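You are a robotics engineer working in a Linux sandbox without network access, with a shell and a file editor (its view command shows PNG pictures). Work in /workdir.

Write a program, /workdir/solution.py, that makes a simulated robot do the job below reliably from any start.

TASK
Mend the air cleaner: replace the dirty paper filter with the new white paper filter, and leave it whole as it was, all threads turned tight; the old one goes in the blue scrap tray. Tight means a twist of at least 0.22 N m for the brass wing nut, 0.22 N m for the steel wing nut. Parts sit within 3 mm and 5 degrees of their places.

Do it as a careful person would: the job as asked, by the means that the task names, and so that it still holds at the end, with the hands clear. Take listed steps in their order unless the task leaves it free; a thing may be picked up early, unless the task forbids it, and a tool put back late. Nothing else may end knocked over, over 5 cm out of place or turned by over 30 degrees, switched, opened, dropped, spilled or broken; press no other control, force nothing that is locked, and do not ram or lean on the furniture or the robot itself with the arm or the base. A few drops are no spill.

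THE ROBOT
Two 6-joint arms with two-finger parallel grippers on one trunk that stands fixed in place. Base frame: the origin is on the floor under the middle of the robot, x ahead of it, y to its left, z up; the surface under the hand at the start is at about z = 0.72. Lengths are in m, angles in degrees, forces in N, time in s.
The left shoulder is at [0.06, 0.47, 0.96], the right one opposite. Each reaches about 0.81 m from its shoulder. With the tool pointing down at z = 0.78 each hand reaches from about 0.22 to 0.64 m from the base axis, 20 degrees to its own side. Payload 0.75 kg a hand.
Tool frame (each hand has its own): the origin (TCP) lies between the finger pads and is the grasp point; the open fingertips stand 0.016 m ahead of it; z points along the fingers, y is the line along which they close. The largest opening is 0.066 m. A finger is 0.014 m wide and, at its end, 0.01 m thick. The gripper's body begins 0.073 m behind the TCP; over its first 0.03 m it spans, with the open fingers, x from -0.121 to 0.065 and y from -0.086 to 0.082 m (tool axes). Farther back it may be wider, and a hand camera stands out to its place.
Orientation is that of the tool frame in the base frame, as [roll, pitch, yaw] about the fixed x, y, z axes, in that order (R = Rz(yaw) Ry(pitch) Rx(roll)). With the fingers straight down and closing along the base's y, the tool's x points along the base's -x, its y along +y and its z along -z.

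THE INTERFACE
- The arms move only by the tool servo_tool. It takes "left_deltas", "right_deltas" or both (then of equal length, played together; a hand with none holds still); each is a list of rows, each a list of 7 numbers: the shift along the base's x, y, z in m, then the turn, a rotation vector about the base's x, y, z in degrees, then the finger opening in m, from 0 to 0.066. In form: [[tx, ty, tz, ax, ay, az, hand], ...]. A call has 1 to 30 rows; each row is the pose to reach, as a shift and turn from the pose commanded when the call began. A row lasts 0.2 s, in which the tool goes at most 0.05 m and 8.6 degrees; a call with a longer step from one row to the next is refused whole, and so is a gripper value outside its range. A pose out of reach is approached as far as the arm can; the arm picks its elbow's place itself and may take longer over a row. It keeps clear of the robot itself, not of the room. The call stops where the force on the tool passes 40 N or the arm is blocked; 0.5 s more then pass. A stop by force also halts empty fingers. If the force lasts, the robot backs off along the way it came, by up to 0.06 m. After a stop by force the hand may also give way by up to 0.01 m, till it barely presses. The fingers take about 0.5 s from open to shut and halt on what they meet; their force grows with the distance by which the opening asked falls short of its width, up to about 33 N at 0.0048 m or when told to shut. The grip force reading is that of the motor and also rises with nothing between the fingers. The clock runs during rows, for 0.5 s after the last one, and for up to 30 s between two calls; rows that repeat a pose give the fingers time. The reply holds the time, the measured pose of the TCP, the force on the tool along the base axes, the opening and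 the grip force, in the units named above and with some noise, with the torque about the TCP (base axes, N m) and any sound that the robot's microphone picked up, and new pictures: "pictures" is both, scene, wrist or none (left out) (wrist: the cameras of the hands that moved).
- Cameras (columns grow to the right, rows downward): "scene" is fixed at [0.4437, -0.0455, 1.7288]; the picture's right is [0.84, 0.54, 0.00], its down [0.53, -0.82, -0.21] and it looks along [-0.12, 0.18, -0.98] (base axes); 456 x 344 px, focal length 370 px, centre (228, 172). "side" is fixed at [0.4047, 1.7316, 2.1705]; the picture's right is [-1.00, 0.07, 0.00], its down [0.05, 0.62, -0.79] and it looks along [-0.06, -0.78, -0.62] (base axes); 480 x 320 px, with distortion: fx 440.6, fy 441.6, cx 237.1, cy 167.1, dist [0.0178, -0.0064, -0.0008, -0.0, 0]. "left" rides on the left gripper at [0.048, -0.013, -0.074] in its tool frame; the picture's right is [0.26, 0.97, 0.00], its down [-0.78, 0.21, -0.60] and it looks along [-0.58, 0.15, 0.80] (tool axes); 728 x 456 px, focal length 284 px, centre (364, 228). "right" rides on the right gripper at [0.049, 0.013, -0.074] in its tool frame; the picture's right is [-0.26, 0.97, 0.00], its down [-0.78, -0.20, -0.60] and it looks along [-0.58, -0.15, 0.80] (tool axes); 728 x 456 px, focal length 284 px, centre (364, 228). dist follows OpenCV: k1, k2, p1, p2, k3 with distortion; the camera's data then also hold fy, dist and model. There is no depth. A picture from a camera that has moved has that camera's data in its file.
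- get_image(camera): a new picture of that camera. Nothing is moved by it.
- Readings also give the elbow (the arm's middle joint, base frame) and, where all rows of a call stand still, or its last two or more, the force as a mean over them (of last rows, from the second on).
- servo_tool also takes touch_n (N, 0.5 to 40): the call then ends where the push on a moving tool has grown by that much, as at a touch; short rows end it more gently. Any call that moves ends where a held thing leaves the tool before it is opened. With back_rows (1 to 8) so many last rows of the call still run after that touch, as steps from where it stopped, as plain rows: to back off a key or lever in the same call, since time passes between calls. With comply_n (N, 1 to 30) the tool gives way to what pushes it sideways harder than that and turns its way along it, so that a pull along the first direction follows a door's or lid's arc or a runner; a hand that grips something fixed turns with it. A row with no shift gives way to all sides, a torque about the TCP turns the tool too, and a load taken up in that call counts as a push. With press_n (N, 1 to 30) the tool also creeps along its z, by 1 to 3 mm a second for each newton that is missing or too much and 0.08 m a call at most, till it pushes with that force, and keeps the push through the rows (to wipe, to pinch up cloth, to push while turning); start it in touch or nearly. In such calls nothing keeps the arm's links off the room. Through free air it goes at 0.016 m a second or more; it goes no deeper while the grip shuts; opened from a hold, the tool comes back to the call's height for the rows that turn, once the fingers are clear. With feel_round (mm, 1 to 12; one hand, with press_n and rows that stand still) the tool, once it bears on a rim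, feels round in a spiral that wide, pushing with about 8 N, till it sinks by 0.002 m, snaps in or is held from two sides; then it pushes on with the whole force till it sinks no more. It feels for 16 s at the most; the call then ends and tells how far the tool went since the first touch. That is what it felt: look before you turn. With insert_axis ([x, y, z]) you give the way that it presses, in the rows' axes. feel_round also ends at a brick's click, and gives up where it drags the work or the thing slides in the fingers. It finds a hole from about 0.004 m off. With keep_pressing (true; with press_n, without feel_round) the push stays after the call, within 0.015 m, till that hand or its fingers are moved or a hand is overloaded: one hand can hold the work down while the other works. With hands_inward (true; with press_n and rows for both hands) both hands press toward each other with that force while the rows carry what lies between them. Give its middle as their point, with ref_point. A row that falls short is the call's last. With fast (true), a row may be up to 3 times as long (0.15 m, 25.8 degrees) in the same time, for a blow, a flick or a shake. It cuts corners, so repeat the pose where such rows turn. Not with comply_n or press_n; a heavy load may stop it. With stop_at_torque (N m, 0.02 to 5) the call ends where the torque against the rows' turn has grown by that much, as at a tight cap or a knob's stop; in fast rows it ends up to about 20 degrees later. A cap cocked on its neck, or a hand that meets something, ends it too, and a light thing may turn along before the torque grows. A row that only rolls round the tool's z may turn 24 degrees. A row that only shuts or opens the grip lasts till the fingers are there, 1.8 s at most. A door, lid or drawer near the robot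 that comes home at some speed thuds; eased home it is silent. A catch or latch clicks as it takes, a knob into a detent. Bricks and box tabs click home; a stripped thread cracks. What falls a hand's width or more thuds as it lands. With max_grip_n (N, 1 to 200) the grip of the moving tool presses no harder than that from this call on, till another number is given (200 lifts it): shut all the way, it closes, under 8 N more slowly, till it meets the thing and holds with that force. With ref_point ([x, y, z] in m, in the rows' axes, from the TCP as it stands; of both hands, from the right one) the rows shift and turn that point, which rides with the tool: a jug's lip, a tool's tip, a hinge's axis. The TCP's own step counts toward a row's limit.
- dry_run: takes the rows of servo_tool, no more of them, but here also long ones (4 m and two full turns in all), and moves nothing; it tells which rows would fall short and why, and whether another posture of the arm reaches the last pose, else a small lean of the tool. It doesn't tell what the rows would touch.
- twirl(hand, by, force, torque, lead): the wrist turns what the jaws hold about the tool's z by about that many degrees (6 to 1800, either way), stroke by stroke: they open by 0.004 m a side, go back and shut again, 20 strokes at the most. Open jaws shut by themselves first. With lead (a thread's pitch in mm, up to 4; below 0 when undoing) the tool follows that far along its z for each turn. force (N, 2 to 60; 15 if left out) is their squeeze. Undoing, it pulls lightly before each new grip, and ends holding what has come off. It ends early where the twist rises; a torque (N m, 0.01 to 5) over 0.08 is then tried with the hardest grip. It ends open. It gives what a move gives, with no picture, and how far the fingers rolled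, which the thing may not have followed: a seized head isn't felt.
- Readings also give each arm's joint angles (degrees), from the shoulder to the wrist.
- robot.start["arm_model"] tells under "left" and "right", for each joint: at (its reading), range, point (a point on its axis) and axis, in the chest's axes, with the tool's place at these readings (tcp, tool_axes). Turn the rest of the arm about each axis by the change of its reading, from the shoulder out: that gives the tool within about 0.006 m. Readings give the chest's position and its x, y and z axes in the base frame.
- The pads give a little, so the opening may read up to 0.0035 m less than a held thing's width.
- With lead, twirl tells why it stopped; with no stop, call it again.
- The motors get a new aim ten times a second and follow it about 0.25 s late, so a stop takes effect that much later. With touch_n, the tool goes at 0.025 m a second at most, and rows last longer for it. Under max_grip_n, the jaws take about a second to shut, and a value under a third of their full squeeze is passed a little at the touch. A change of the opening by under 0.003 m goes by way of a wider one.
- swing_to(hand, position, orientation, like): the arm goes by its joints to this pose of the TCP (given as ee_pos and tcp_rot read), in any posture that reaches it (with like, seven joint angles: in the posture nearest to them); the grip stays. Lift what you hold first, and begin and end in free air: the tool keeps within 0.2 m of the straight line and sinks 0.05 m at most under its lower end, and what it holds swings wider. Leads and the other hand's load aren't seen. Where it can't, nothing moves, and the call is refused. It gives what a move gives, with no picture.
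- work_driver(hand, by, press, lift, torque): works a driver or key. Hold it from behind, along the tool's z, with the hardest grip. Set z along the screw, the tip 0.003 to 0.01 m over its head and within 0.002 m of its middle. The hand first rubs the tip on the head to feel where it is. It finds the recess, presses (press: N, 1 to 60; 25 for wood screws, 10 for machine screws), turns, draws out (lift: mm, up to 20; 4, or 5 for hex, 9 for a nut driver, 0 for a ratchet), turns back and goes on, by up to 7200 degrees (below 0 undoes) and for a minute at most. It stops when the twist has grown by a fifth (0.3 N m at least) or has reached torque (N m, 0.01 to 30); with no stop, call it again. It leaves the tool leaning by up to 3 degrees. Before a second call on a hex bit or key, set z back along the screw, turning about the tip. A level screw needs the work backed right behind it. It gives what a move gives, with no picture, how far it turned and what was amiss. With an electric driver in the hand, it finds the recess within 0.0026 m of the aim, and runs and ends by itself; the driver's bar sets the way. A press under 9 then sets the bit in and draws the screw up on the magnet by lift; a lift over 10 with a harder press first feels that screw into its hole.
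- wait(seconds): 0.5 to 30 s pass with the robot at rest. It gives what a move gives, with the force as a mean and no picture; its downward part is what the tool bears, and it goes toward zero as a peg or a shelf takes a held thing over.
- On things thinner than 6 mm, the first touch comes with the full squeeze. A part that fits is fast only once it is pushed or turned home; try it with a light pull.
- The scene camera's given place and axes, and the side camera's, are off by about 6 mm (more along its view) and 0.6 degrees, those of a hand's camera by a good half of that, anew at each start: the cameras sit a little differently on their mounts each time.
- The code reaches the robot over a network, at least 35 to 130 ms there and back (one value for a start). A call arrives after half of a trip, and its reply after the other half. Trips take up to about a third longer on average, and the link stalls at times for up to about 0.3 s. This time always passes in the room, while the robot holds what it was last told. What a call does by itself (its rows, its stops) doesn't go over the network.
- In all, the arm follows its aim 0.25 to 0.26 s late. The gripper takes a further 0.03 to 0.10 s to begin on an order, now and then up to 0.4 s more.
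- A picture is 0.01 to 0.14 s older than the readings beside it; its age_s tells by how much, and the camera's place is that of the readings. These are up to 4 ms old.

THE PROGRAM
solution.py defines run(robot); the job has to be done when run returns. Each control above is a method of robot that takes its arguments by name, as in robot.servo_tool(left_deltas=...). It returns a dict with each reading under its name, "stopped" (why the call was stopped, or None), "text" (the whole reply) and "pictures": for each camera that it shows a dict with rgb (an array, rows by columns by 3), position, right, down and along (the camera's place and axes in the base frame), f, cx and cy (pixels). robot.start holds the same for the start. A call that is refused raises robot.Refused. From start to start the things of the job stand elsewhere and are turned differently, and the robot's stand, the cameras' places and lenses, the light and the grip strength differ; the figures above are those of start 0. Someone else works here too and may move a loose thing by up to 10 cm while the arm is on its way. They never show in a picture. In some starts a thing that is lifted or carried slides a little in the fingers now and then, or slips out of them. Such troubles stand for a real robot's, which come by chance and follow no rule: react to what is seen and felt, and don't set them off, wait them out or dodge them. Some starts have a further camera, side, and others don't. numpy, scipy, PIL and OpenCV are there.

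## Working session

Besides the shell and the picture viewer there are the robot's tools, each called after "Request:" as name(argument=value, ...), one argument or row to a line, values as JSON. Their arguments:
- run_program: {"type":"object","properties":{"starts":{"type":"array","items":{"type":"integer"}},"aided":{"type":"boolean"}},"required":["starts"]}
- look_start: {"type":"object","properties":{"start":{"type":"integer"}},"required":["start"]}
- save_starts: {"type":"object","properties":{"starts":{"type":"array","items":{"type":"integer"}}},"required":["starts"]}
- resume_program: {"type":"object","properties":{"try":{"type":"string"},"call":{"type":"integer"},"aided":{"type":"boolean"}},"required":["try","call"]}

Start 0 reads:
time_s: 0.0
left_ee_pos: [0.303, 0.1842, 1.1036]
left_tcp_rot: [179.5, -0.3, 179.9]
left_contact_force: [0.8, -0.3, -0.1]
left_moment: [-0.03, -0.03, -0.02]
left_width: 0.0664
left_gripper_force: 0.0
left_joint angles: [49.7, 4.2, 0.0, 76.6, 0.0, 99.9, 49.5]
left_elbow: [0.1127, 0.4079, 1.2565]
right_ee_pos: [0.2851, -0.054, 1.073]
right_tcp_rot: [-179.3, -0.4, 180.0]
right_contact_force: [-0.2, -0.6, -1.2]
right_moment: [0.04, -0.02, 0.01]
right_width: 0.0662
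right_gripper_force: 0.0
right_joint angles: [61.6, 25.7, 0.0, 51.2, 0.0, 104.0, 61.5]
right_elbow: [0.1479, -0.3107, 1.2039]
chest position: [0.0, 0.0001, 0.9602]
chest axes: [[1.0, -0.0002, 0.0], [0.0002, 1.0, 0.0], [0.0, 0.0, 1.0]]
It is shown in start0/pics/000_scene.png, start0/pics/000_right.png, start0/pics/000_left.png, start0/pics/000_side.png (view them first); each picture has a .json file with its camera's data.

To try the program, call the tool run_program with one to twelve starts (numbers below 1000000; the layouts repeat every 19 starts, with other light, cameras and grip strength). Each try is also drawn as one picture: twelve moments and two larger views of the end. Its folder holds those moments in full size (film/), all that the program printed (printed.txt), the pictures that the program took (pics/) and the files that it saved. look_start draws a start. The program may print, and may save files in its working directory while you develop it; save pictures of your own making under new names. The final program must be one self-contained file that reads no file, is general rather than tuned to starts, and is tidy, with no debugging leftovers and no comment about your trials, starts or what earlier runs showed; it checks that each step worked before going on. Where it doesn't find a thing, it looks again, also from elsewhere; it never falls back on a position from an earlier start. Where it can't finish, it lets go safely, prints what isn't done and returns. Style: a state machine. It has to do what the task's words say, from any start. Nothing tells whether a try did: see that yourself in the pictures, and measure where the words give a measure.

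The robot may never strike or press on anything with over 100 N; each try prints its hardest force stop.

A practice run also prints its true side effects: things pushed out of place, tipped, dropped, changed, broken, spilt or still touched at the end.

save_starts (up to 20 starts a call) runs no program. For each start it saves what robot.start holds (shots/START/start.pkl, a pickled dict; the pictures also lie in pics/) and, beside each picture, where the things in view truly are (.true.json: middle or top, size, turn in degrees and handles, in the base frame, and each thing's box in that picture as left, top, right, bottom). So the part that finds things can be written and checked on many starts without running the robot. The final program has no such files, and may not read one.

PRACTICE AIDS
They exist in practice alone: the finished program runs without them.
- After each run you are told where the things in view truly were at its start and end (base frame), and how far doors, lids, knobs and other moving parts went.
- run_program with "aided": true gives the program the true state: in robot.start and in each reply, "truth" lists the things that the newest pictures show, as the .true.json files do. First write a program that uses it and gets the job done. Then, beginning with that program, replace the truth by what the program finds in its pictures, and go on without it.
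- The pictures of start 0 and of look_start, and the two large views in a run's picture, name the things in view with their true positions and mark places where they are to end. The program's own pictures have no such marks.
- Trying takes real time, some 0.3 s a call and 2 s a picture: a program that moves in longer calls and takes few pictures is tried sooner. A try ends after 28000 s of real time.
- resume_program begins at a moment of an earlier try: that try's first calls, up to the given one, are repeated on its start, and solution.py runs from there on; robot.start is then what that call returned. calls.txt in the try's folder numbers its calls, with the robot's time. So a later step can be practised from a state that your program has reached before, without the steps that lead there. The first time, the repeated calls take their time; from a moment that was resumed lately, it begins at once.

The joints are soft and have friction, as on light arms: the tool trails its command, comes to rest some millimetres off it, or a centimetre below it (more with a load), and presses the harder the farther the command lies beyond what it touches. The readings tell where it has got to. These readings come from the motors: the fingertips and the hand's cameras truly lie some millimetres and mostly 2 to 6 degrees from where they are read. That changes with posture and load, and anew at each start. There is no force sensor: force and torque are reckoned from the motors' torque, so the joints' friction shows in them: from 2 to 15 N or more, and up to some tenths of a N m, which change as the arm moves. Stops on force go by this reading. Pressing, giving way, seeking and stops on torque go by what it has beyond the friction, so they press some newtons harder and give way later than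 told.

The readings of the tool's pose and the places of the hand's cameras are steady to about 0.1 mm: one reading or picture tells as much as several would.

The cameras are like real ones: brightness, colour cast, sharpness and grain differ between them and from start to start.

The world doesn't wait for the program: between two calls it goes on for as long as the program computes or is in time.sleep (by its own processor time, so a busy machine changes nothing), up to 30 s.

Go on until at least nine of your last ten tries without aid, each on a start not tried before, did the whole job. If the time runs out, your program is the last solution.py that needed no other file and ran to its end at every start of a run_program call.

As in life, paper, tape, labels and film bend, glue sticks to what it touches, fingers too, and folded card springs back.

```bash
cd /workdir; ls -laR . | head -50; for f in start0/pics/*.json; do echo $f; cat $f; echo; done; nproc; free -g; python3 -c "import cv2, scipy, numpy; print(cv2.__version__, scipy.__version__, numpy.__version__)"
```

```text
.:
total 16
drwxr-xr-x  4 agent agent 4096 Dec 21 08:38 .
drwxr-xr-x 22 root  root  4096 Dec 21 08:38 ..
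drwxr-xr-x  2 agent agent 4096 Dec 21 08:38 pics
drwxr-xr-x  3 agent agent 4096 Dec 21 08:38 start0

./pics:
total 8
drwxr-xr-x 2 agent agent 4096 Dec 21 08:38 .
drwxr-xr-x 4 agent agent 4096 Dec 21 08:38 ..

./start0:
total 12
drwxr-xr-x 3 agent agent 4096 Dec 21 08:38 .
drwxr-xr-x 4 agent agent 4096 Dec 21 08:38 ..
drwxr-xr-x 2 agent agent 4096 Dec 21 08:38 pics

./start0/pics:
total 1472
drwxr-xr-x 2 agent agent   4096 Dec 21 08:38 .
drwxr-xr-x 3 agent agent   4096 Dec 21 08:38 ..
-rw-r--r-- 1 agent agent    196 Jan  1  1970 000_left.json
-rw-r--r-- 1 agent agent 483223 Jan  1  1970 000_left.png
-rw-r--r-- 1 agent agent    199 Jan  1  1970 000_right.json
-rw-r--r-- 1 agent agent 466110 Jan  1  1970 000_right.png
-rw-r--r-- 1 agent agent    197 Jan  1  1970 000_scene.json
-rw-r--r-- 1 agent agent 287033 Jan  1  1970 000_scene.png
-rw-r--r-- 1 agent agent    274 Jan  1  1970 000_side.json
-rw-r--r-- 1 agent agent 240020 Jan  1  1970 000_side.png
start0/pics/000_left.json
{"position": [0.2549, 0.1715, 1.1777], "right": [-0.2549, 0.9669, 0.01], "down": [0.7795, 0.1994, 0.5939], "along": [0.5722, 0.1591, -0.8045], "f": 284.5, "cx": 364.0, "cy": 228.0, "age_s": 0.075}
start0/pics/000_right.json
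{"position": [0.2373, -0.0407, 1.1465], "right": [0.2548, 0.9669, -0.0139], "down": [0.7799, -0.197, 0.5941], "along": [0.5717, -0.1622, -0.8043], "f": 284.5, "cx": 364.0, "cy": 228.0, "age_s": 0.07}
start0/pics/000_scene.json
{"position": [0.4437, -0.0455, 1.7288], "right": [0.8407, 0.5415, 0.0], "down": [0.5289, -0.8212, -0.214], "along": [-0.1159, 0.1799, -0.9768], "f": 369.5, "cx": 228.0, "cy": 172.0, "age_s": 0.081}
start0/pics/000_side.json
{"position": [0.4047, 1.7316, 2.1705], "right": [-0.9973, 0.0734, 0.0], "down": [0.0454, 0.6166, -0.786], "along": [-0.0577, -0.7839, -0.6182], "f": 440.6, "cx": 237.1, "cy": 167.1, "fy": 441.6, "dist": [0.0178, -0.0064, -0.0008, -0.0, 0], "model": "radial", "age_s": 0.088}
2
               total        used        free      shared  buff/cache   available
Mem:               3           0           3           0           0           3
Swap:              0           0           0
4.12.0 1.16.1 2.3.5
```

View /workdir/start0/pics/000_scene.png

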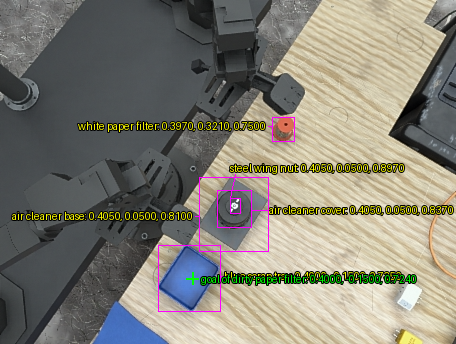

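View /workdir/start0/pics/000_right.png

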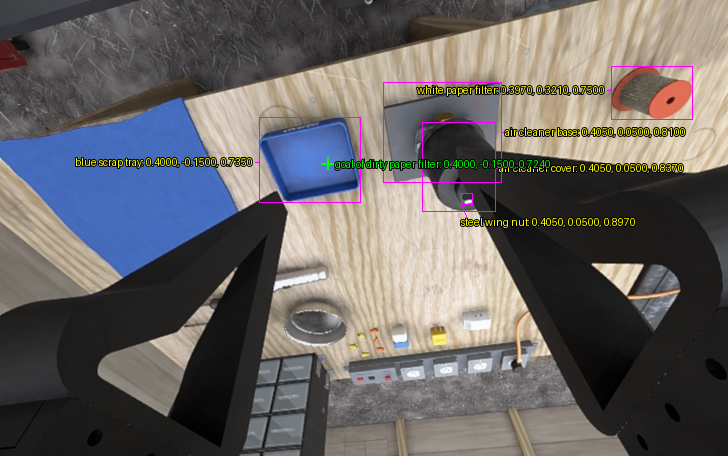

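View /workdir/start0/pics/000_left.png

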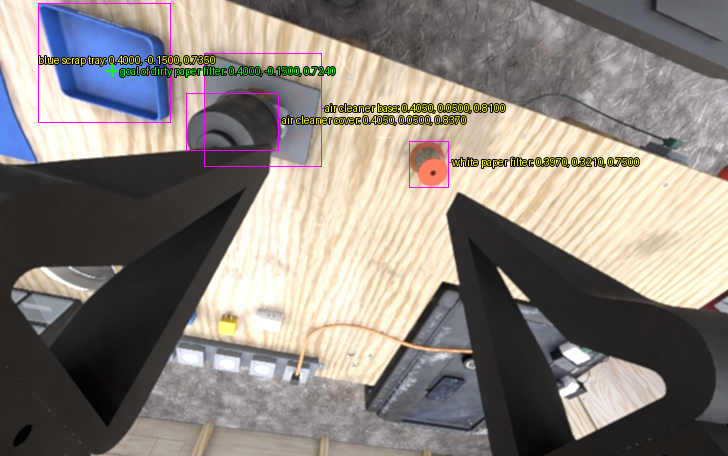

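View /workdir/start0/pics/000_side.png

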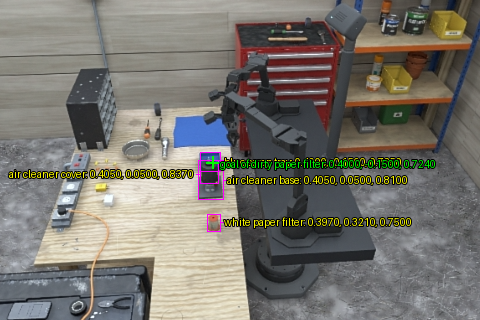

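Request:
save_starts(
  starts=[0,1,2,3,4,5,6,7,8,9,10,11,12,13,14,15,16,17,18],
)

```text
shots/0: start.pkl, pics/000_scene.true.json, pics/000_right.true.json, pics/000_left.true.json, pics/000_side.true.json
shots/1: start.pkl, pics/000_scene.true.json, pics/000_right.true.json, pics/000_left.true.json, pics/000_side.true.json
shots/2: start.pkl, pics/000_scene.true.json, pics/000_right.true.json, pics/000_left.true.json, pics/000_side.true.json
shots/3: start.pkl, pics/000_scene.true.json, pics/000_right.true.json, pics/000_left.true.json, pics/000_side.true.json
shots/4: start.pkl, pics/000_scene.true.json, pics/000_right.true.json, pics/000_left.true.json, pics/000_side.true.json
shots/5: start.pkl, pics/000_scene.true.json, pics/000_right.true.json, pics/000_left.true.json, pics/000_side.true.json
shots/6: start.pkl, pics/000_scene.true.json, pics/000_right.true.json, pics/000_left.true.json, pics/000_side.true.json
shots/7: start.pkl, pics/000_scene.true.json, pics/000_right.true.json, pics/000_left.true.json, pics/000_side.true.json
shots/8: start.pkl, pics/000_scene.true.json, pics/000_right.true.json, pics/000_left.true.json, pics/000_side.true.json
shots/9: start.pkl, pics/000_scene.true.json, pics/000_right.true.json, pics/000_left.true.json, pics/000_side.true.json
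shots/10: start.pkl, pics/000_scene.true.json, pics/000_right.true.json, pics/000_left.true.json, pics/000_side.true.json
shots/11: start.pkl, pics/000_scene.true.json, pics/000_right.true.json, pics/000_left.true.json, pics/000_side.true.json
shots/12: start.pkl, pics/000_scene.true.json, pics/000_right.true.json, pics/000_left.true.json, pics/000_side.true.json
shots/13: start.pkl, pics/000_scene.true.json, pics/000_right.true.json, pics/000_left.true.json, pics/000_side.true.json
shots/14: start.pkl, pics/000_scene.true.json, pics/000_right.true.json, pics/000_left.true.json, pics/000_side.true.json
shots/15: start.pkl, pics/000_scene.true.json, pics/000_right.true.json, pics/000_left.true.json, pics/000_side.true.json
shots/16: start.pkl, pics/000_scene.true.json, pics/000_right.true.json, pics/000_left.true.json, pics/000_side.true.json
shots/17: start.pkl, pics/000_scene.true.json, pics/000_right.true.json, pics/000_left.true.json, pics/000_side.true.json
shots/18: start.pkl, pics/000_scene.true.json, pics/000_right.true.json, pics/000_left.true.json, pics/000_side.true.json
```

```bash
cd /workdir; ls shots/0 shots/0/pics; cat shots/0/pics/000_scene.true.json; echo; python3 -c "
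import pickle
s=pickle.load(open('shots/0/start.pkl','rb'))
for k,v in s.items():
    if k=='pictures':
        for c,p in v.items(): print(c,{a:(b if a!='rgb' else b.shape) for a,b in p.items()})
    else: print(k,':',v)
"
```

```text
shots/0:
pics
start.pkl

shots/0/pics:
000_left.json
000_left.png
000_left.true.json
000_right.json
000_right.png
000_right.true.json
000_scene.json
000_scene.png
000_scene.true.json
000_side.json
000_side.png
000_side.true.json
{"time_s": 0.0, "things": [{"name": "white paper filter", "centre": [0.397, 0.321, 0.75], "size": [0.058, 0.058, 0.06], "yaw": -51.0, "tilt": 0, "foot_top_z": [0.72, 0.78], "box": [272, 117, 294, 141]}, {"name": "air cleaner cover", "centre": [0.405, 0.05, 0.837], "size": [0.081, 0.081, 0.102], "yaw": -90.0, "tilt": 0, "foot_top_z": [0.786, 0.888], "box": [217, 190, 251, 227]}, {"name": "steel wing nut", "centre": [0.405, 0.05, 0.897], "size": [0.037, 0.015, 0.018], "yaw": -90.0, "tilt": 0, "foot_top_z": [0.888, 0.906], "box": [230, 198, 240, 213]}, {"name": "scrap", "top": [0.4, -0.15, 0.724], "size": [0.124, 0.104], "yaw": -90.0}, {"name": "air cleaner base", "centre": [0.405, 0.05, 0.81], "size": [0.16, 0.12, 0.181], "yaw": -90.0, "tilt": 0, "foot_top_z": [0.72, 0.901], "box": [199, 177, 268, 251]}, {"name": "blue scrap tray", "centre": [0.4, -0.15, 0.735], "size": [0.13, 0.11, 0.03], "yaw": -90.0, "tilt": 0, "foot_top_z": [0.72, 0.75], "box": [158, 245, 220, 311]}]}
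stopped : None
text : time_s: 0.0
left_ee_pos: [0.303, 0.1842, 1.1036]
left_tcp_rot: [179.5, -0.3, 179.9]
left_contact_force: [0.8, -0.3, -0.1]
left_moment: [-0.03, -0.03, -0.02]
left_width: 0.0664
left_gripper_force: 0.0
left_joint angles: [49.7, 4.2, 0.0, 76.6, 0.0, 99.9, 49.5]
left_elbow: [0.1127, 0.4079, 1.2565]
right_ee_pos: [0.2851, -0.054, 1.073]
right_tcp_rot: [-179.3, -0.4, 180.0]
right_contact_force: [-0.2, -0.6, -1.2]
right_moment: [0.04, -0.02, 0.01]
right_width: 0.0662
right_gripper_force: 0.0
right_joint angles: [61.6, 25.7, 0.0, 51.2, 0.0, 104.0, 61.5]
right_elbow: [0.1479, -0.3107, 1.2039]
chest position: [0.0, 0.0001, 0.9602]
chest axes: [[1.0, -0.0002, 0.0], [0.0002, 1.0, 0.0], [0.0, 0.0, 1.0]]
time_s : 0.0
left_ee_pos : [0.303, 0.1842, 1.1036]
left_tcp_rot : [179.5, -0.3, 179.9]
left_contact_force : [0.8, -0.3, -0.1]
left_moment : [-0.03, -0.03, -0.02]
left_width : 0.0664
left_gripper_force : 0.0
left_joint angles : [49.7, 4.2, 0.0, 76.6, 0.0, 99.9, 49.5]
left_elbow : [0.1127, 0.4079, 1.2565]
right_ee_pos : [0.2851, -0.054, 1.073]
right_tcp_rot : [-179.3, -0.4, 180.0]
right_contact_force : [-0.2, -0.6, -1.2]
right_moment : [0.04, -0.02, 0.01]
right_width : 0.0662
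right_gripper_force : 0.0
right_joint angles : [61.6, 25.7, 0.0, 51.2, 0.0, 104.0, 61.5]
right_elbow : [0.1479, -0.3107, 1.2039]
chest position : [0.0, 0.0001, 0.9602]
chest axes : [[1.0, -0.0002, 0.0], [0.0002, 1.0, 0.0], [0.0, 0.0, 1.0]]
scene {'position': array([ 0.4437, -0.0455,  1.7288]), 'right': array([0.8407, 0.5415, 0.    ]), 'down': array([ 0.5289, -0.8212, -0.214 ]), 'along': array([-0.1159,  0.1799, -0.9768]), 'f': 369.5, 'cx': 228.0, 'cy': 172.0, 'age_s': 0.081, 'rgb': (344, 456, 3)}
right {'position': array([ 0.2373, -0.0407,  1.1465]), 'right': array([ 0.2548,  0.9669, -0.0139]), 'down': array([ 0.7799, -0.197 ,  0.5941]), 'along': array([ 0.5717, -0.1622, -0.8043]), 'f': 284.5, 'cx': 364.0, 'cy': 228.0, 'age_s': 0.07, 'rgb': (456, 728, 3)}
left {'position': array([0.2549, 0.1715, 1.1777]), 'right': array([-0.2549,  0.9669,  0.01  ]), 'down': array([0.7795, 0.1994, 0.5939]), 'along': array([ 0.5722,  0.1591, -0.8045]), 'f': 284.5, 'cx': 364.0, 'cy': 228.0, 'age_s': 0.075, 'rgb': (456, 728, 3)}
side {'position': array([0.4047, 1.7316, 2.1705]), 'right': array([-0.9973,  0.0734,  0.    ]), 'down': array([ 0.0454,  0.6166, -0.786 ]), 'along': array([-0.0577, -0.7839, -0.6182]), 'f': 440.6, 'cx': 237.1, 'cy': 167.1, 'fy': 441.6, 'dist': array([ 0.0178, -0.0064, -0.0008, -0.    ,  0.    ]), 'model': 'radial', 'age_s': 0.088, 'rgb': (320, 480, 3)}
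arm_model : {'left': {'at': [49.67, 4.17, 0.0, 76.56, -0.05, 99.92, 49.54], 'range': [[-175.0, 175.0], [-104.0, 70.0], [0.0, 0.0], [2.0, 178.0], [-175.0, 175.0], [-105.0, 126.0], [-175.0, 175.0]], 'point': [[0.06, 0.47, -0.0481], [0.06, 0.47, 0.0], [0.06, 0.47, 0.0], [0.1125, 0.4081, 0.2949], [0.2403, 0.2576, 0.3271], [0.3042, 0.1824, 0.3432], [0.3035, 0.1834, 0.2385]], 'axis': [[0.0, 0.0, -1.0], [0.7623, 0.6472, 0.0], [0.0, 0.0, 0.0], [0.7623, 0.6472, 0.0], [-0.6387, 0.7524, -0.1612], [0.7623, 0.6473, 0.0008], [0.0067, -0.0092, 0.9999]], 'slides': [False, False, False, False, False, False, False], 'tcp': [0.3029, 0.1842, 0.1435], 'tool_axes': [[-1.0, 0.0014, 0.0059], [0.0015, 1.0, 0.0092], [-0.0059, 0.0092, -0.9999]]}, 'right': {'at': [61.59, 25.67, 0.0, 51.17, 0.04, 103.99, 61.5], 'range': [[-175.0, 175.0], [-104.0, 70.0], [0.0, 0.0], [2.0, 178.0], [-175.0, 175.0], [-105.0, 126.0], [-175.0, 175.0]], 'point': [[0.06, -0.47, -0.048], [0.06, -0.47, 0.0], [0.06, -0.47, 0.0], [0.1474, -0.3085, 0.2446], [0.24, -0.1372, 0.2901], [0.2863, -0.0515, 0.3129], [0.2856, -0.0528, 0.2082]], 'axis': [[0.0, 0.0, 1.0], [-0.8796, 0.4757, 0.0], [0.0, 0.0, 0.0], [-0.8796, 0.4757, 0.0], [0.4632, 0.8565, 0.2277], [-0.8797, 0.4756, 0.0007], [-0.0075, -0.0124, -0.9999]], 'slides': [False, False, False, False, False, False, False], 'tcp': [0.2849, -0.054, 0.1132], 'tool_axes': [[-1.0, -0.0009, 0.0067], [-0.001, 0.9999, -0.0124], [-0.0067, -0.0124, -0.9999]]}}
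```

```bash
cd /workdir; python3 -c "
import json,glob,pickle
for i in range(19):
    s=pickle.load(open(f'shots/{i}/start.pkl','rb'))
    print('---',i, s['left_ee_pos'], s['right_ee_pos'], s['chest position'], s['pictures']['scene']['position'], s['pictures']['scene']['f'], s['pictures']['scene']['rgb'].shape, s['pictures']['left']['rgb'].shape,s['pictures']['left']['f'])
    seen={}
    for f in glob.glob(f'shots/{i}/pics/*.true.json'):
        d=json.load(open(f))
        for t in (d if isinstance(d,list) else d.get('things',d)):
            seen[t['name']]=t
    for n,t in sorted(seen.items()):
        print('  ',{k:v for k,v in t.items() if k!='box'})
"
```

```text
--- 0 [0.303, 0.1842, 1.1036] [0.2851, -0.054, 1.073] [0.0, 0.0001, 0.9602] [ 0.4437 -0.0455  1.7288] 369.5 (344, 456, 3) (456, 728, 3) 284.5
   {'name': 'air cleaner base', 'centre': [0.405, 0.05, 0.81], 'size': [0.16, 0.12, 0.181], 'yaw': -90.0, 'tilt': 0, 'foot_top_z': [0.72, 0.901]}
   {'name': 'air cleaner cover', 'centre': [0.405, 0.05, 0.837], 'size': [0.081, 0.081, 0.102], 'yaw': -90.0, 'tilt': 0, 'foot_top_z': [0.786, 0.888]}
   {'name': 'blue scrap tray', 'centre': [0.4, -0.15, 0.735], 'size': [0.13, 0.11, 0.03], 'yaw': -90.0, 'tilt': 0, 'foot_top_z': [0.72, 0.75]}
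   {'name': 'scrap', 'top': [0.4, -0.15, 0.724], 'size': [0.124, 0.104], 'yaw': -90.0}
   {'name': 'steel wing nut', 'centre': [0.405, 0.05, 0.897], 'size': [0.037, 0.015, 0.018], 'yaw': -90.0, 'tilt': 0, 'foot_top_z': [0.888, 0.906]}
   {'name': 'white paper filter', 'centre': [0.397, 0.321, 0.75], 'size': [0.058, 0.058, 0.06], 'yaw': -51.0, 'tilt': 0, 'foot_top_z': [0.72, 0.78]}
--- 1 [0.3099, 0.35, 1.1158] [0.3959, -0.4695, 1.0367] [-0.0001, -0.0001, 0.9602] [-0.0268 -0.112   1.8042] 355.4 (344, 456, 3) (456, 728, 3) 284.5
   {'name': 'air cleaner base', 'centre': [0.255, 0.15, 0.81], 'size': [0.16, 0.12, 0.181], 'yaw': -90.0, 'tilt': 0, 'foot_top_z': [0.72, 0.901]}
   {'name': 'air cleaner cover', 'centre': [0.255, 0.15, 0.837], 'size': [0.081, 0.081, 0.102], 'yaw': -90.0, 'tilt': 0, 'foot_top_z': [0.786, 0.888]}
   {'name': 'cross screwdriver', 'centre': [0.61, -0.41, 0.735], 'size': [0.204, 0.034, 0.031], 'yaw': -87.0, 'tilt': 0, 'foot_top_z': [0.72, 0.751], 'handles': [[0.607, -0.354, 0.735]]}
   {'name': 'microfibre cloth', 'centre': [0.291, -0.371, 0.723], 'corners': [[0.446, -0.534, 0.724], [0.448, -0.21, 0.723], [0.125, -0.202, 0.722], [0.124, -0.525, 0.725]], 'top_z': 0.725}
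   {'name': 'nut driver', 'centre': [0.54, -0.4, 0.735], 'size': [0.229, 0.034, 0.03], 'yaw': -92.0, 'tilt': 0, 'foot_top_z': [0.72, 0.75], 'handles': [[0.542, -0.332, 0.735]]}
   {'name': 'scrap', 'top': [0.25, -0.05, 0.724], 'size': [0.124, 0.104], 'yaw': -90.0}
   {'name': 'steel wing nut', 'centre': [0.255, 0.15, 0.897], 'size': [0.037, 0.015, 0.018], 'yaw': -90.0, 'tilt': 0, 'foot_top_z': [0.888, 0.906]}
   {'name': 'tape measure', 'centre': [0.56, -0.59, 0.753], 'size': [0.072, 0.032, 0.067], 'yaw': -80.0, 'tilt': 1, 'foot_top_z': [0.72, 0.787]}
   {'name': 'torch', 'centre': [0.495, -0.18, 0.742], 'size': [0.167, 0.044, 0.044], 'yaw': -90.0, 'tilt': 0, 'foot_top_z': [0.72, 0.764], 'handles': [[0.494, -0.157, 0.738]]}
   {'name': 'white paper filter', 'centre': [0.279, 0.331, 0.75], 'size': [0.058, 0.058, 0.06], 'yaw': -74.0, 'tilt': 0, 'foot_top_z': [0.72, 0.78]}
--- 2 [0.316, 0.2746, 1.12] [0.3465, -0.0712, 1.0297] [0.0001, -0.0001, 0.96] [ 0.1305 -0.096   1.6505] 390.9 (344, 456, 3) (456, 728, 3) 284.5
   {'name': 'air cleaner base', 'centre': [0.305, 0.1, 0.81], 'size': [0.16, 0.12, 0.181], 'yaw': -90.0, 'tilt': 0, 'foot_top_z': [0.72, 0.901]}
   {'name': 'air cleaner cover', 'centre': [0.305, 0.1, 0.837], 'size': [0.081, 0.081, 0.102], 'yaw': -90.0, 'tilt': 0, 'foot_top_z': [0.786, 0.888]}
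   {'name': 'blue scrap tray', 'centre': [0.3, -0.1, 0.735], 'size': [0.13, 0.11, 0.03], 'yaw': -90.0, 'tilt': 0, 'foot_top_z': [0.72, 0.75]}
   {'name': 'scrap', 'top': [0.3, -0.1, 0.724], 'size': [0.124, 0.104], 'yaw': -90.0}
   {'name': 'steel wing nut', 'centre': [0.305, 0.1, 0.897], 'size': [0.037, 0.015, 0.018], 'yaw': -90.0, 'tilt': 0, 'foot_top_z': [0.888, 0.906]}
   {'name': 'torch', 'centre': [0.545, -0.23, 0.742], 'size': [0.167, 0.044, 0.044], 'yaw': -90.0, 'tilt': 0, 'foot_top_z': [0.72, 0.764], 'handles': [[0.544, -0.207, 0.738]]}
   {'name': 'white paper filter', 'centre': [0.438, 0.138, 0.75], 'size': [0.058, 0.058, 0.06], 'yaw': 160.0, 'tilt': 0, 'foot_top_z': [0.72, 0.78]}
--- 3 [0.3225, 0.2675, 1.1287] [0.2902, -0.0048, 1.0291] [-0.0001, -0.0002, 0.96] [-0.0639 -0.1794  1.9623] 472.6 (344, 456, 3) (456, 728, 3) 284.5
   {'name': 'air cleaner base', 'centre': [0.305, 0.1, 0.81], 'size': [0.16, 0.12, 0.181], 'yaw': -90.0, 'tilt': 0, 'foot_top_z': [0.72, 0.901]}
   {'name': 'air cleaner cover', 'centre': [0.305, 0.1, 0.837], 'size': [0.081, 0.081, 0.102], 'yaw': -90.0, 'tilt': 0, 'foot_top_z': [0.786, 0.888]}
   {'name': 'blue scrap tray', 'centre': [0.3, -0.1, 0.735], 'size': [0.13, 0.11, 0.03], 'yaw': -90.0, 'tilt': 0, 'foot_top_z': [0.72, 0.75]}
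   {'name': 'scrap', 'top': [0.3, -0.1, 0.724], 'size': [0.124, 0.104], 'yaw': -90.0}
   {'name': 'steel wing nut', 'centre': [0.305, 0.1, 0.897], 'size': [0.037, 0.015, 0.018], 'yaw': -90.0, 'tilt': 0, 'foot_top_z': [0.888, 0.906]}
   {'name': 'white paper filter', 'centre': [0.433, 0.262, 0.75], 'size': [0.058, 0.058, 0.06], 'yaw': -113.0, 'tilt': 0, 'foot_top_z': [0.72, 0.78]}
--- 4 [0.37, 0.1956, 1.0307] [0.2858, -0.0462, 1.0703] [0.0001, -0.0001, 0.96] [0.0777 0.0749 1.7094] 472.6 (344, 456, 3) (456, 728, 3) 284.5
   {'name': 'air cleaner base', 'centre': [0.355, 0.05, 0.81], 'size': [0.16, 0.12, 0.181], 'yaw': -90.0, 'tilt': 0, 'foot_top_z': [0.72, 0.901]}
   {'name': 'air cleaner cover', 'centre': [0.355, 0.05, 0.837], 'size': [0.081, 0.081, 0.102], 'yaw': -90.0, 'tilt': 0, 'foot_top_z': [0.786, 0.888]}
   {'name': 'blue scrap tray', 'centre': [0.35, -0.15, 0.735], 'size': [0.13, 0.11, 0.03], 'yaw': -90.0, 'tilt': 0, 'foot_top_z': [0.72, 0.75]}
   {'name': 'scrap', 'top': [0.35, -0.15, 0.724], 'size': [0.124, 0.104], 'yaw': -90.0}
   {'name': 'steel wing nut', 'centre': [0.355, 0.05, 0.897], 'size': [0.037, 0.015, 0.018], 'yaw': -90.0, 'tilt': 0, 'foot_top_z': [0.888, 0.906]}
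   {'name': 'white paper filter', 'centre': [0.35, 0.269, 0.75], 'size': [0.058, 0.058, 0.06], 'yaw': -111.0, 'tilt': 0, 'foot_top_z': [0.72, 0.78]}
--- 5 [0.3481, 0.3228, 1.0664] [0.2896, 0.0105, 1.0285] [-0.0001, 0.0, 0.9599] [0.0507 0.0556 1.6681] 472.6 (344, 456, 3) (456, 728, 3) 284.5
   {'name': 'air cleaner base', 'centre': [0.355, 0.15, 0.81], 'size': [0.16, 0.12, 0.181], 'yaw': -90.0, 'tilt': 0, 'foot_top_z': [0.72, 0.901]}
   {'name': 'air cleaner cover', 'centre': [0.355, 0.15, 0.837], 'size': [0.081, 0.081, 0.102], 'yaw': -90.0, 'tilt': 0, 'foot_top_z': [0.786, 0.888]}
   {'name': 'blue scrap tray', 'centre': [0.35, -0.05, 0.735], 'size': [0.13, 0.11, 0.03], 'yaw': -90.0, 'tilt': 0, 'foot_top_z': [0.72, 0.75]}
   {'name': 'scrap', 'top': [0.35, -0.05, 0.724], 'size': [0.124, 0.104], 'yaw': -90.0}
   {'name': 'steel wing nut', 'centre': [0.355, 0.15, 0.897], 'size': [0.037, 0.015, 0.018], 'yaw': -90.0, 'tilt': 0, 'foot_top_z': [0.888, 0.906]}
   {'name': 'white paper filter', 'centre': [0.347, 0.319, 0.75], 'size': [0.058, 0.058, 0.06], 'yaw': 40.0, 'tilt': 0, 'foot_top_z': [0.72, 0.78]}
--- 6 [0.2766, 0.0869, 1.0993] [0.316, -0.1597, 1.07] [0.0001, -0.0001, 0.9601] [0.5721 0.1112 1.6887] 472.6 (344, 456, 3) (456, 728, 3) 284.5
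   {'name': 'air cleaner base', 'centre': [0.405, -0.05, 0.81], 'size': [0.16, 0.12, 0.181], 'yaw': -90.0, 'tilt': 0, 'foot_top_z': [0.72, 0.901]}
   {'name': 'air cleaner cover', 'centre': [0.405, -0.05, 0.837], 'size': [0.081, 0.081, 0.102], 'yaw': -90.0, 'tilt': 0, 'foot_top_z': [0.786, 0.888]}
   {'name': 'blue scrap tray', 'centre': [0.4, -0.25, 0.735], 'size': [0.13, 0.11, 0.03], 'yaw': -90.0, 'tilt': 0, 'foot_top_z': [0.72, 0.75]}
   {'name': 'scrap', 'top': [0.4, -0.25, 0.724], 'size': [0.124, 0.104], 'yaw': -90.0}
   {'name': 'steel wing nut', 'centre': [0.405, -0.05, 0.897], 'size': [0.037, 0.015, 0.018], 'yaw': -90.0, 'tilt': 0, 'foot_top_z': [0.888, 0.906]}
   {'name': 'white paper filter', 'centre': [0.361, 0.213, 0.75], 'size': [0.058, 0.058, 0.06], 'yaw': -24.0, 'tilt': 0, 'foot_top_z': [0.72, 0.78]}
--- 7 [0.39, 0.2775, 1.0307] [0.282, -0.0667, 1.0822] [0.0001, 0.0001, 0.96] [ 2.0000e-04 -1.3540e-01  1.6575e+00] 435.9 (344, 456, 3) (456, 728, 3) 284.5
   {'name': 'air cleaner base', 'centre': [0.355, 0.05, 0.81], 'size': [0.16, 0.12, 0.181], 'yaw': -90.0, 'tilt': 0, 'foot_top_z': [0.72, 0.901]}
   {'name': 'air cleaner cover', 'centre': [0.355, 0.05, 0.837], 'size': [0.081, 0.081, 0.102], 'yaw': -90.0, 'tilt': 0, 'foot_top_z': [0.786, 0.888]}
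   {'name': 'blue scrap tray', 'centre': [0.35, -0.15, 0.735], 'size': [0.13, 0.11, 0.03], 'yaw': -90.0, 'tilt': 0, 'foot_top_z': [0.72, 0.75]}
   {'name': 'scrap', 'top': [0.35, -0.15, 0.724], 'size': [0.124, 0.104], 'yaw': -90.0}
   {'name': 'steel wing nut', 'centre': [0.355, 0.05, 0.897], 'size': [0.037, 0.015, 0.018], 'yaw': -90.0, 'tilt': 0, 'foot_top_z': [0.888, 0.906]}
   {'name': 'white paper filter', 'centre': [0.375, 0.199, 0.75], 'size': [0.058, 0.058, 0.06], 'yaw': 95.0, 'tilt': 0, 'foot_top_z': [0.72, 0.78]}
--- 8 [0.2821, 0.2146, 1.1511] [0.2849, -0.0543, 1.0659] [0.0001, 0.0001, 0.9601] [0.018 0.144 1.7  ] 472.6 (344, 456, 3) (456, 728, 3) 284.5
   {'name': 'air cleaner base', 'centre': [0.305, 0.1, 0.81], 'size': [0.16, 0.12, 0.181], 'yaw': -90.0, 'tilt': 0, 'foot_top_z': [0.72, 0.901]}
   {'name': 'air cleaner cover', 'centre': [0.305, 0.1, 0.837], 'size': [0.081, 0.081, 0.102], 'yaw': -90.0, 'tilt': 0, 'foot_top_z': [0.786, 0.888]}
   {'name': 'blue scrap tray', 'centre': [0.3, -0.1, 0.735], 'size': [0.13, 0.11, 0.03], 'yaw': -90.0, 'tilt': 0, 'foot_top_z': [0.72, 0.75]}
   {'name': 'scrap', 'top': [0.3, -0.1, 0.724], 'size': [0.124, 0.104], 'yaw': -90.0}
   {'name': 'steel wing nut', 'centre': [0.305, 0.1, 0.897], 'size': [0.037, 0.015, 0.018], 'yaw': -90.0, 'tilt': 0, 'foot_top_z': [0.888, 0.906]}
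   {'name': 'white paper filter', 'centre': [0.318, 0.277, 0.75], 'size': [0.058, 0.058, 0.06], 'yaw': 82.0, 'tilt': 0, 'foot_top_z': [0.72, 0.78]}
--- 9 [0.2933, 0.299, 1.1477] [0.3535, -0.0198, 1.0278] [-0.0, 0.0001, 0.96] [0.0665 0.1808 1.6861] 472.6 (344, 456, 3) (456, 728, 3) 284.5
   {'name': 'air cleaner base', 'centre': [0.405, 0.15, 0.81], 'size': [0.16, 0.12, 0.181], 'yaw': -90.0, 'tilt': 0, 'foot_top_z': [0.72, 0.901]}
   {'name': 'air cleaner cover', 'centre': [0.405, 0.15, 0.837], 'size': [0.081, 0.081, 0.102], 'yaw': -90.0, 'tilt': 0, 'foot_top_z': [0.786, 0.888]}
   {'name': 'blue scrap tray', 'centre': [0.4, -0.05, 0.735], 'size': [0.13, 0.11, 0.03], 'yaw': -90.0, 'tilt': 0, 'foot_top_z': [0.72, 0.75]}
   {'name': 'scrap', 'top': [0.4, -0.05, 0.724], 'size': [0.124, 0.104], 'yaw': -90.0}
   {'name': 'steel wing nut', 'centre': [0.405, 0.15, 0.897], 'size': [0.037, 0.015, 0.018], 'yaw': -90.0, 'tilt': 0, 'foot_top_z': [0.888, 0.906]}
   {'name': 'torch', 'centre': [0.645, -0.18, 0.742], 'size': [0.167, 0.044, 0.044], 'yaw': -90.0, 'tilt': 0, 'foot_top_z': [0.72, 0.764], 'handles': [[0.644, -0.157, 0.738]]}
   {'name': 'white paper filter', 'centre': [0.396, 0.347, 0.75], 'size': [0.058, 0.058, 0.06], 'yaw': 94.0, 'tilt': 0, 'foot_top_z': [0.72, 0.78]}
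--- 10 [0.3187, 0.3259, 1.1543] [0.2892, -0.0256, 1.086] [0.0, -0.0001, 0.96] [ 0.0724 -0.0559  1.6834] 355.7 (344, 456, 3) (456, 728, 3) 284.5
   {'name': 'air cleaner base', 'centre': [0.305, 0.1, 0.81], 'size': [0.16, 0.12, 0.181], 'yaw': -90.0, 'tilt': 0, 'foot_top_z': [0.72, 0.901]}
   {'name': 'air cleaner cover', 'centre': [0.305, 0.1, 0.837], 'size': [0.081, 0.081, 0.102], 'yaw': -90.0, 'tilt': 0, 'foot_top_z': [0.786, 0.888]}
   {'name': 'blue scrap tray', 'centre': [0.3, -0.1, 0.735], 'size': [0.13, 0.11, 0.03], 'yaw': -90.0, 'tilt': 0, 'foot_top_z': [0.72, 0.75]}
   {'name': 'scrap', 'top': [0.3, -0.1, 0.724], 'size': [0.124, 0.104], 'yaw': -90.0}
   {'name': 'steel wing nut', 'centre': [0.305, 0.1, 0.897], 'size': [0.037, 0.015, 0.018], 'yaw': -90.0, 'tilt': 0, 'foot_top_z': [0.888, 0.906]}
   {'name': 'white paper filter', 'centre': [0.428, 0.299, 0.75], 'size': [0.058, 0.058, 0.06], 'yaw': -90.0, 'tilt': 0, 'foot_top_z': [0.72, 0.78]}
--- 11 [0.3487, 0.2317, 1.0845] [0.3348, -0.1133, 1.0303] [-0.0001, -0.0001, 0.96] [0.1071 0.2169 1.697 ] 472.6 (344, 456, 3) (456, 728, 3) 284.5
   {'name': 'air cleaner base', 'centre': [0.355, 0.05, 0.81], 'size': [0.16, 0.12, 0.181], 'yaw': -90.0, 'tilt': 0, 'foot_top_z': [0.72, 0.901]}
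   {'name': 'air cleaner cover', 'centre': [0.355, 0.05, 0.837], 'size': [0.081, 0.081, 0.102], 'yaw': -90.0, 'tilt': 0, 'foot_top_z': [0.786, 0.888]}
   {'name': 'blue scrap tray', 'centre': [0.35, -0.15, 0.735], 'size': [0.13, 0.11, 0.03], 'yaw': -90.0, 'tilt': 0, 'foot_top_z': [0.72, 0.75]}
   {'name': 'scrap', 'top': [0.35, -0.15, 0.724], 'size': [0.124, 0.104], 'yaw': -90.0}
   {'name': 'steel wing nut', 'centre': [0.355, 0.05, 0.897], 'size': [0.037, 0.015, 0.018], 'yaw': -90.0, 'tilt': 0, 'foot_top_z': [0.888, 0.906]}
   {'name': 'torch', 'centre': [0.595, -0.28, 0.742], 'size': [0.167, 0.044, 0.044], 'yaw': -90.0, 'tilt': 0, 'foot_top_z': [0.72, 0.764], 'handles': [[0.594, -0.257, 0.738]]}
   {'name': 'white paper filter', 'centre': [0.324, 0.256, 0.75], 'size': [0.058, 0.058, 0.06], 'yaw': 7.0, 'tilt': 0, 'foot_top_z': [0.72, 0.78]}
--- 12 [0.3254, 0.1401, 1.0312] [0.3432, -0.0868, 1.0294] [0.0001, 0.0001, 0.9601] [ 0.5387 -0.1737  1.9737] 472.6 (344, 456, 3) (456, 728, 3) 284.5
   {'name': 'air cleaner base', 'centre': [0.355, 0.05, 0.81], 'size': [0.16, 0.12, 0.181], 'yaw': -90.0, 'tilt': 0, 'foot_top_z': [0.72, 0.901]}
   {'name': 'air cleaner cover', 'centre': [0.355, 0.05, 0.837], 'size': [0.081, 0.081, 0.102], 'yaw': -90.0, 'tilt': 0, 'foot_top_z': [0.786, 0.888]}
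   {'name': 'blue scrap tray', 'centre': [0.35, -0.15, 0.735], 'size': [0.13, 0.11, 0.03], 'yaw': -90.0, 'tilt': 0, 'foot_top_z': [0.72, 0.75]}
   {'name': 'scrap', 'top': [0.35, -0.15, 0.724], 'size': [0.124, 0.104], 'yaw': -90.0}
   {'name': 'steel wing nut', 'centre': [0.355, 0.05, 0.897], 'size': [0.037, 0.015, 0.018], 'yaw': -90.0, 'tilt': 0, 'foot_top_z': [0.888, 0.906]}
   {'name': 'torch', 'centre': [0.595, -0.28, 0.742], 'size': [0.167, 0.044, 0.044], 'yaw': -90.0, 'tilt': 0, 'foot_top_z': [0.72, 0.764], 'handles': [[0.594, -0.257, 0.738]]}
   {'name': 'white paper filter', 'centre': [0.493, 0.135, 0.75], 'size': [0.058, 0.058, 0.06], 'yaw': 88.0, 'tilt': 0, 'foot_top_z': [0.72, 0.78]}
--- 13 [0.2807, 0.0747, 1.0685] [0.2625, -0.1235, 1.0977] [0.0001, 0.0, 0.9599] [ 0.4694 -0.3323  1.6887] 426.9 (344, 456, 3) (456, 728, 3) 284.5
   {'name': 'air cleaner base', 'centre': [0.428, -0.067, 0.81], 'size': [0.16, 0.12, 0.181], 'yaw': -45.0, 'tilt': 0, 'foot_top_z': [0.72, 0.901]}
   {'name': 'air cleaner cover', 'centre': [0.428, -0.067, 0.837], 'size': [0.081, 0.081, 0.102], 'yaw': -45.0, 'tilt': 0, 'foot_top_z': [0.786, 0.888]}
   {'name': 'scrap', 'top': [0.566, -0.212, 0.724], 'size': [0.124, 0.104], 'yaw': -45.0}
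   {'name': 'steel wing nut', 'centre': [0.428, -0.067, 0.897], 'size': [0.037, 0.015, 0.018], 'yaw': -45.0, 'tilt': 0, 'foot_top_z': [0.888, 0.906]}
   {'name': 'white paper filter', 'centre': [0.363, 0.135, 0.75], 'size': [0.058, 0.058, 0.06], 'yaw': 26.0, 'tilt': 0, 'foot_top_z': [0.72, 0.78]}
--- 14 [0.2809, 0.0734, 1.0769] [0.369, -0.1977, 1.0309] [-0.0001, 0.0001, 0.96] [0.2625 0.191  1.711 ] 450.3 (344, 456, 3) (456, 728, 3) 284.5
   {'name': 'air cleaner base', 'centre': [0.455, -0.05, 0.81], 'size': [0.16, 0.12, 0.181], 'yaw': -90.0, 'tilt': 0, 'foot_top_z': [0.72, 0.901]}
   {'name': 'air cleaner cover', 'centre': [0.455, -0.05, 0.837], 'size': [0.081, 0.081, 0.102], 'yaw': -90.0, 'tilt': 0, 'foot_top_z': [0.786, 0.888]}
   {'name': 'blue scrap tray', 'centre': [0.45, -0.25, 0.735], 'size': [0.13, 0.11, 0.03], 'yaw': -90.0, 'tilt': 0, 'foot_top_z': [0.72, 0.75]}
   {'name': 'scrap', 'top': [0.45, -0.25, 0.724], 'size': [0.124, 0.104], 'yaw': -90.0}
   {'name': 'steel wing nut', 'centre': [0.455, -0.05, 0.897], 'size': [0.037, 0.015, 0.018], 'yaw': -90.0, 'tilt': 0, 'foot_top_z': [0.888, 0.906]}
   {'name': 'white paper filter', 'centre': [0.472, 0.217, 0.75], 'size': [0.058, 0.058, 0.06], 'yaw': -150.0, 'tilt': 0, 'foot_top_z': [0.72, 0.78]}
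--- 15 [0.3862, 0.2328, 1.031] [0.2871, -0.0434, 1.0863] [0.0002, -0.0, 0.9601] [0.5836 0.2783 1.6752] 467.7 (344, 456, 3) (456, 728, 3) 284.5
   {'name': 'air cleaner base', 'centre': [0.455, 0.1, 0.81], 'size': [0.16, 0.12, 0.181], 'yaw': -90.0, 'tilt': 0, 'foot_top_z': [0.72, 0.901]}
   {'name': 'air cleaner cover', 'centre': [0.455, 0.1, 0.837], 'size': [0.081, 0.081, 0.102], 'yaw': -90.0, 'tilt': 0, 'foot_top_z': [0.786, 0.888]}
   {'name': 'blue scrap tray', 'centre': [0.45, -0.1, 0.735], 'size': [0.13, 0.11, 0.03], 'yaw': -90.0, 'tilt': 0, 'foot_top_z': [0.72, 0.75]}
   {'name': 'scrap', 'top': [0.45, -0.1, 0.724], 'size': [0.124, 0.104], 'yaw': -90.0}
   {'name': 'steel wing nut', 'centre': [0.455, 0.1, 0.897], 'size': [0.037, 0.015, 0.018], 'yaw': -90.0, 'tilt': 0, 'foot_top_z': [0.888, 0.906]}
   {'name': 'white paper filter', 'centre': [0.438, 0.326, 0.75], 'size': [0.058, 0.058, 0.06], 'yaw': 83.0, 'tilt': 0, 'foot_top_z': [0.72, 0.78]}
--- 16 [0.2906, 0.203, 1.1141] [0.3297, -0.1289, 1.0302] [-0.0, 0.0002, 0.9599] [ 0.0746 -0.0783  1.6651] 472.6 (344, 456, 3) (456, 728, 3) 284.5
   {'name': 'air cleaner base', 'centre': [0.355, 0.05, 0.81], 'size': [0.16, 0.12, 0.181], 'yaw': -90.0, 'tilt': 0, 'foot_top_z': [0.72, 0.901]}
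   {'name': 'air cleaner cover', 'centre': [0.355, 0.05, 0.837], 'size': [0.081, 0.081, 0.102], 'yaw': -90.0, 'tilt': 0, 'foot_top_z': [0.786, 0.888]}
   {'name': 'blue scrap tray', 'centre': [0.35, -0.15, 0.735], 'size': [0.13, 0.11, 0.03], 'yaw': -90.0, 'tilt': 0, 'foot_top_z': [0.72, 0.75]}
   {'name': 'scrap', 'top': [0.35, -0.15, 0.724], 'size': [0.124, 0.104], 'yaw': -90.0}
   {'name': 'steel wing nut', 'centre': [0.355, 0.05, 0.897], 'size': [0.037, 0.015, 0.018], 'yaw': -90.0, 'tilt': 0, 'foot_top_z': [0.888, 0.906]}
   {'name': 'torch', 'centre': [0.595, -0.28, 0.742], 'size': [0.167, 0.044, 0.044], 'yaw': -90.0, 'tilt': 0, 'foot_top_z': [0.72, 0.764], 'handles': [[0.594, -0.257, 0.738]]}
   {'name': 'white paper filter', 'centre': [0.405, 0.198, 0.75], 'size': [0.058, 0.058, 0.06], 'yaw': 107.0, 'tilt': 0, 'foot_top_z': [0.72, 0.78]}
--- 17 [0.3332, 0.1202, 1.0302] [0.3134, -0.1647, 1.0644] [-0.0, -0.0001, 0.9599] [0.4446 0.2054 1.7016] 472.6 (344, 456, 3) (456, 728, 3) 284.5
   {'name': 'air cleaner base', 'centre': [0.405, 0.0, 0.81], 'size': [0.16, 0.12, 0.181], 'yaw': -90.0, 'tilt': 0, 'foot_top_z': [0.72, 0.901]}
   {'name': 'air cleaner cover', 'centre': [0.405, 0.0, 0.837], 'size': [0.081, 0.081, 0.102], 'yaw': -90.0, 'tilt': 0, 'foot_top_z': [0.786, 0.888]}
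   {'name': 'blue scrap tray', 'centre': [0.4, -0.2, 0.735], 'size': [0.13, 0.11, 0.03], 'yaw': -90.0, 'tilt': 0, 'foot_top_z': [0.72, 0.75]}
   {'name': 'scrap', 'top': [0.4, -0.2, 0.724], 'size': [0.124, 0.104], 'yaw': -90.0}
   {'name': 'steel wing nut', 'centre': [0.405, 0.0, 0.897], 'size': [0.037, 0.015, 0.018], 'yaw': -90.0, 'tilt': 0, 'foot_top_z': [0.888, 0.906]}
   {'name': 'white paper filter', 'centre': [0.339, 0.23, 0.75], 'size': [0.058, 0.058, 0.06], 'yaw': -105.0, 'tilt': 0, 'foot_top_z': [0.72, 0.78]}
--- 18 [0.333, 0.1218, 1.0305] [0.3648, -0.2047, 1.0309] [-0.0001, -0.0, 0.9601] [ 0.1935 -0.1293  1.6666] 379.1 (344, 456, 3) (456, 728, 3) 284.5
   {'name': 'air cleaner base', 'centre': [0.405, -0.05, 0.81], 'size': [0.16, 0.12, 0.181], 'yaw': -90.0, 'tilt': 0, 'foot_top_z': [0.72, 0.901]}
   {'name': 'air cleaner cover', 'centre': [0.405, -0.05, 0.837], 'size': [0.081, 0.081, 0.102], 'yaw': -90.0, 'tilt': 0, 'foot_top_z': [0.786, 0.888]}
   {'name': 'blue scrap tray', 'centre': [0.4, -0.25, 0.735], 'size': [0.13, 0.11, 0.03], 'yaw': -90.0, 'tilt': 0, 'foot_top_z': [0.72, 0.75]}
   {'name': 'scrap', 'top': [0.4, -0.25, 0.724], 'size': [0.124, 0.104], 'yaw': -90.0}
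   {'name': 'steel wing nut', 'centre': [0.405, -0.05, 0.897], 'size': [0.037, 0.015, 0.018], 'yaw': -90.0, 'tilt': 0, 'foot_top_z': [0.888, 0.906]}
   {'name': 'white paper filter', 'centre': [0.534, 0.111, 0.75], 'size': [0.058, 0.058, 0.06], 'yaw': -100.0, 'tilt': 0, 'foot_top_z': [0.72, 0.78]}
```

```bash
cd /workdir; mkdir -p tmp; cat > mont.py <<'EOF'
import cv2, numpy as np, sys
def mont(ims, cols, labels=None):
    h=max(i.shape[0] for i in ims); w=max(i.shape[1] for i in ims)
    rows=(len(ims)+cols-1)//cols
    M=np.zeros((rows*h,cols*w,3),np.uint8)
    for k,im in enumerate(ims):
        r,c=divmod(k,cols)
        M[r*h:r*h+im.shape[0],c*w:c*w+im.shape[1]]=im
        if labels: cv2.putText(M,str(labels[k]),(c*w+4,r*h+16),cv2.FONT_HERSHEY_SIMPLEX,0.55,(0,255,255),2)
    return M
EOF
python3 -c "
from mont import *
ims=[cv2.imread(f'shots/{i}/pics/000_scene.png') for i in range(19)]
cv2.imwrite('tmp/a.png',mont(ims[:12],4,list(range(12))))
cv2.imwrite('tmp/b.png',mont(ims[12:],4,list(range(12,19))))
"
```

```text
(no output)
```

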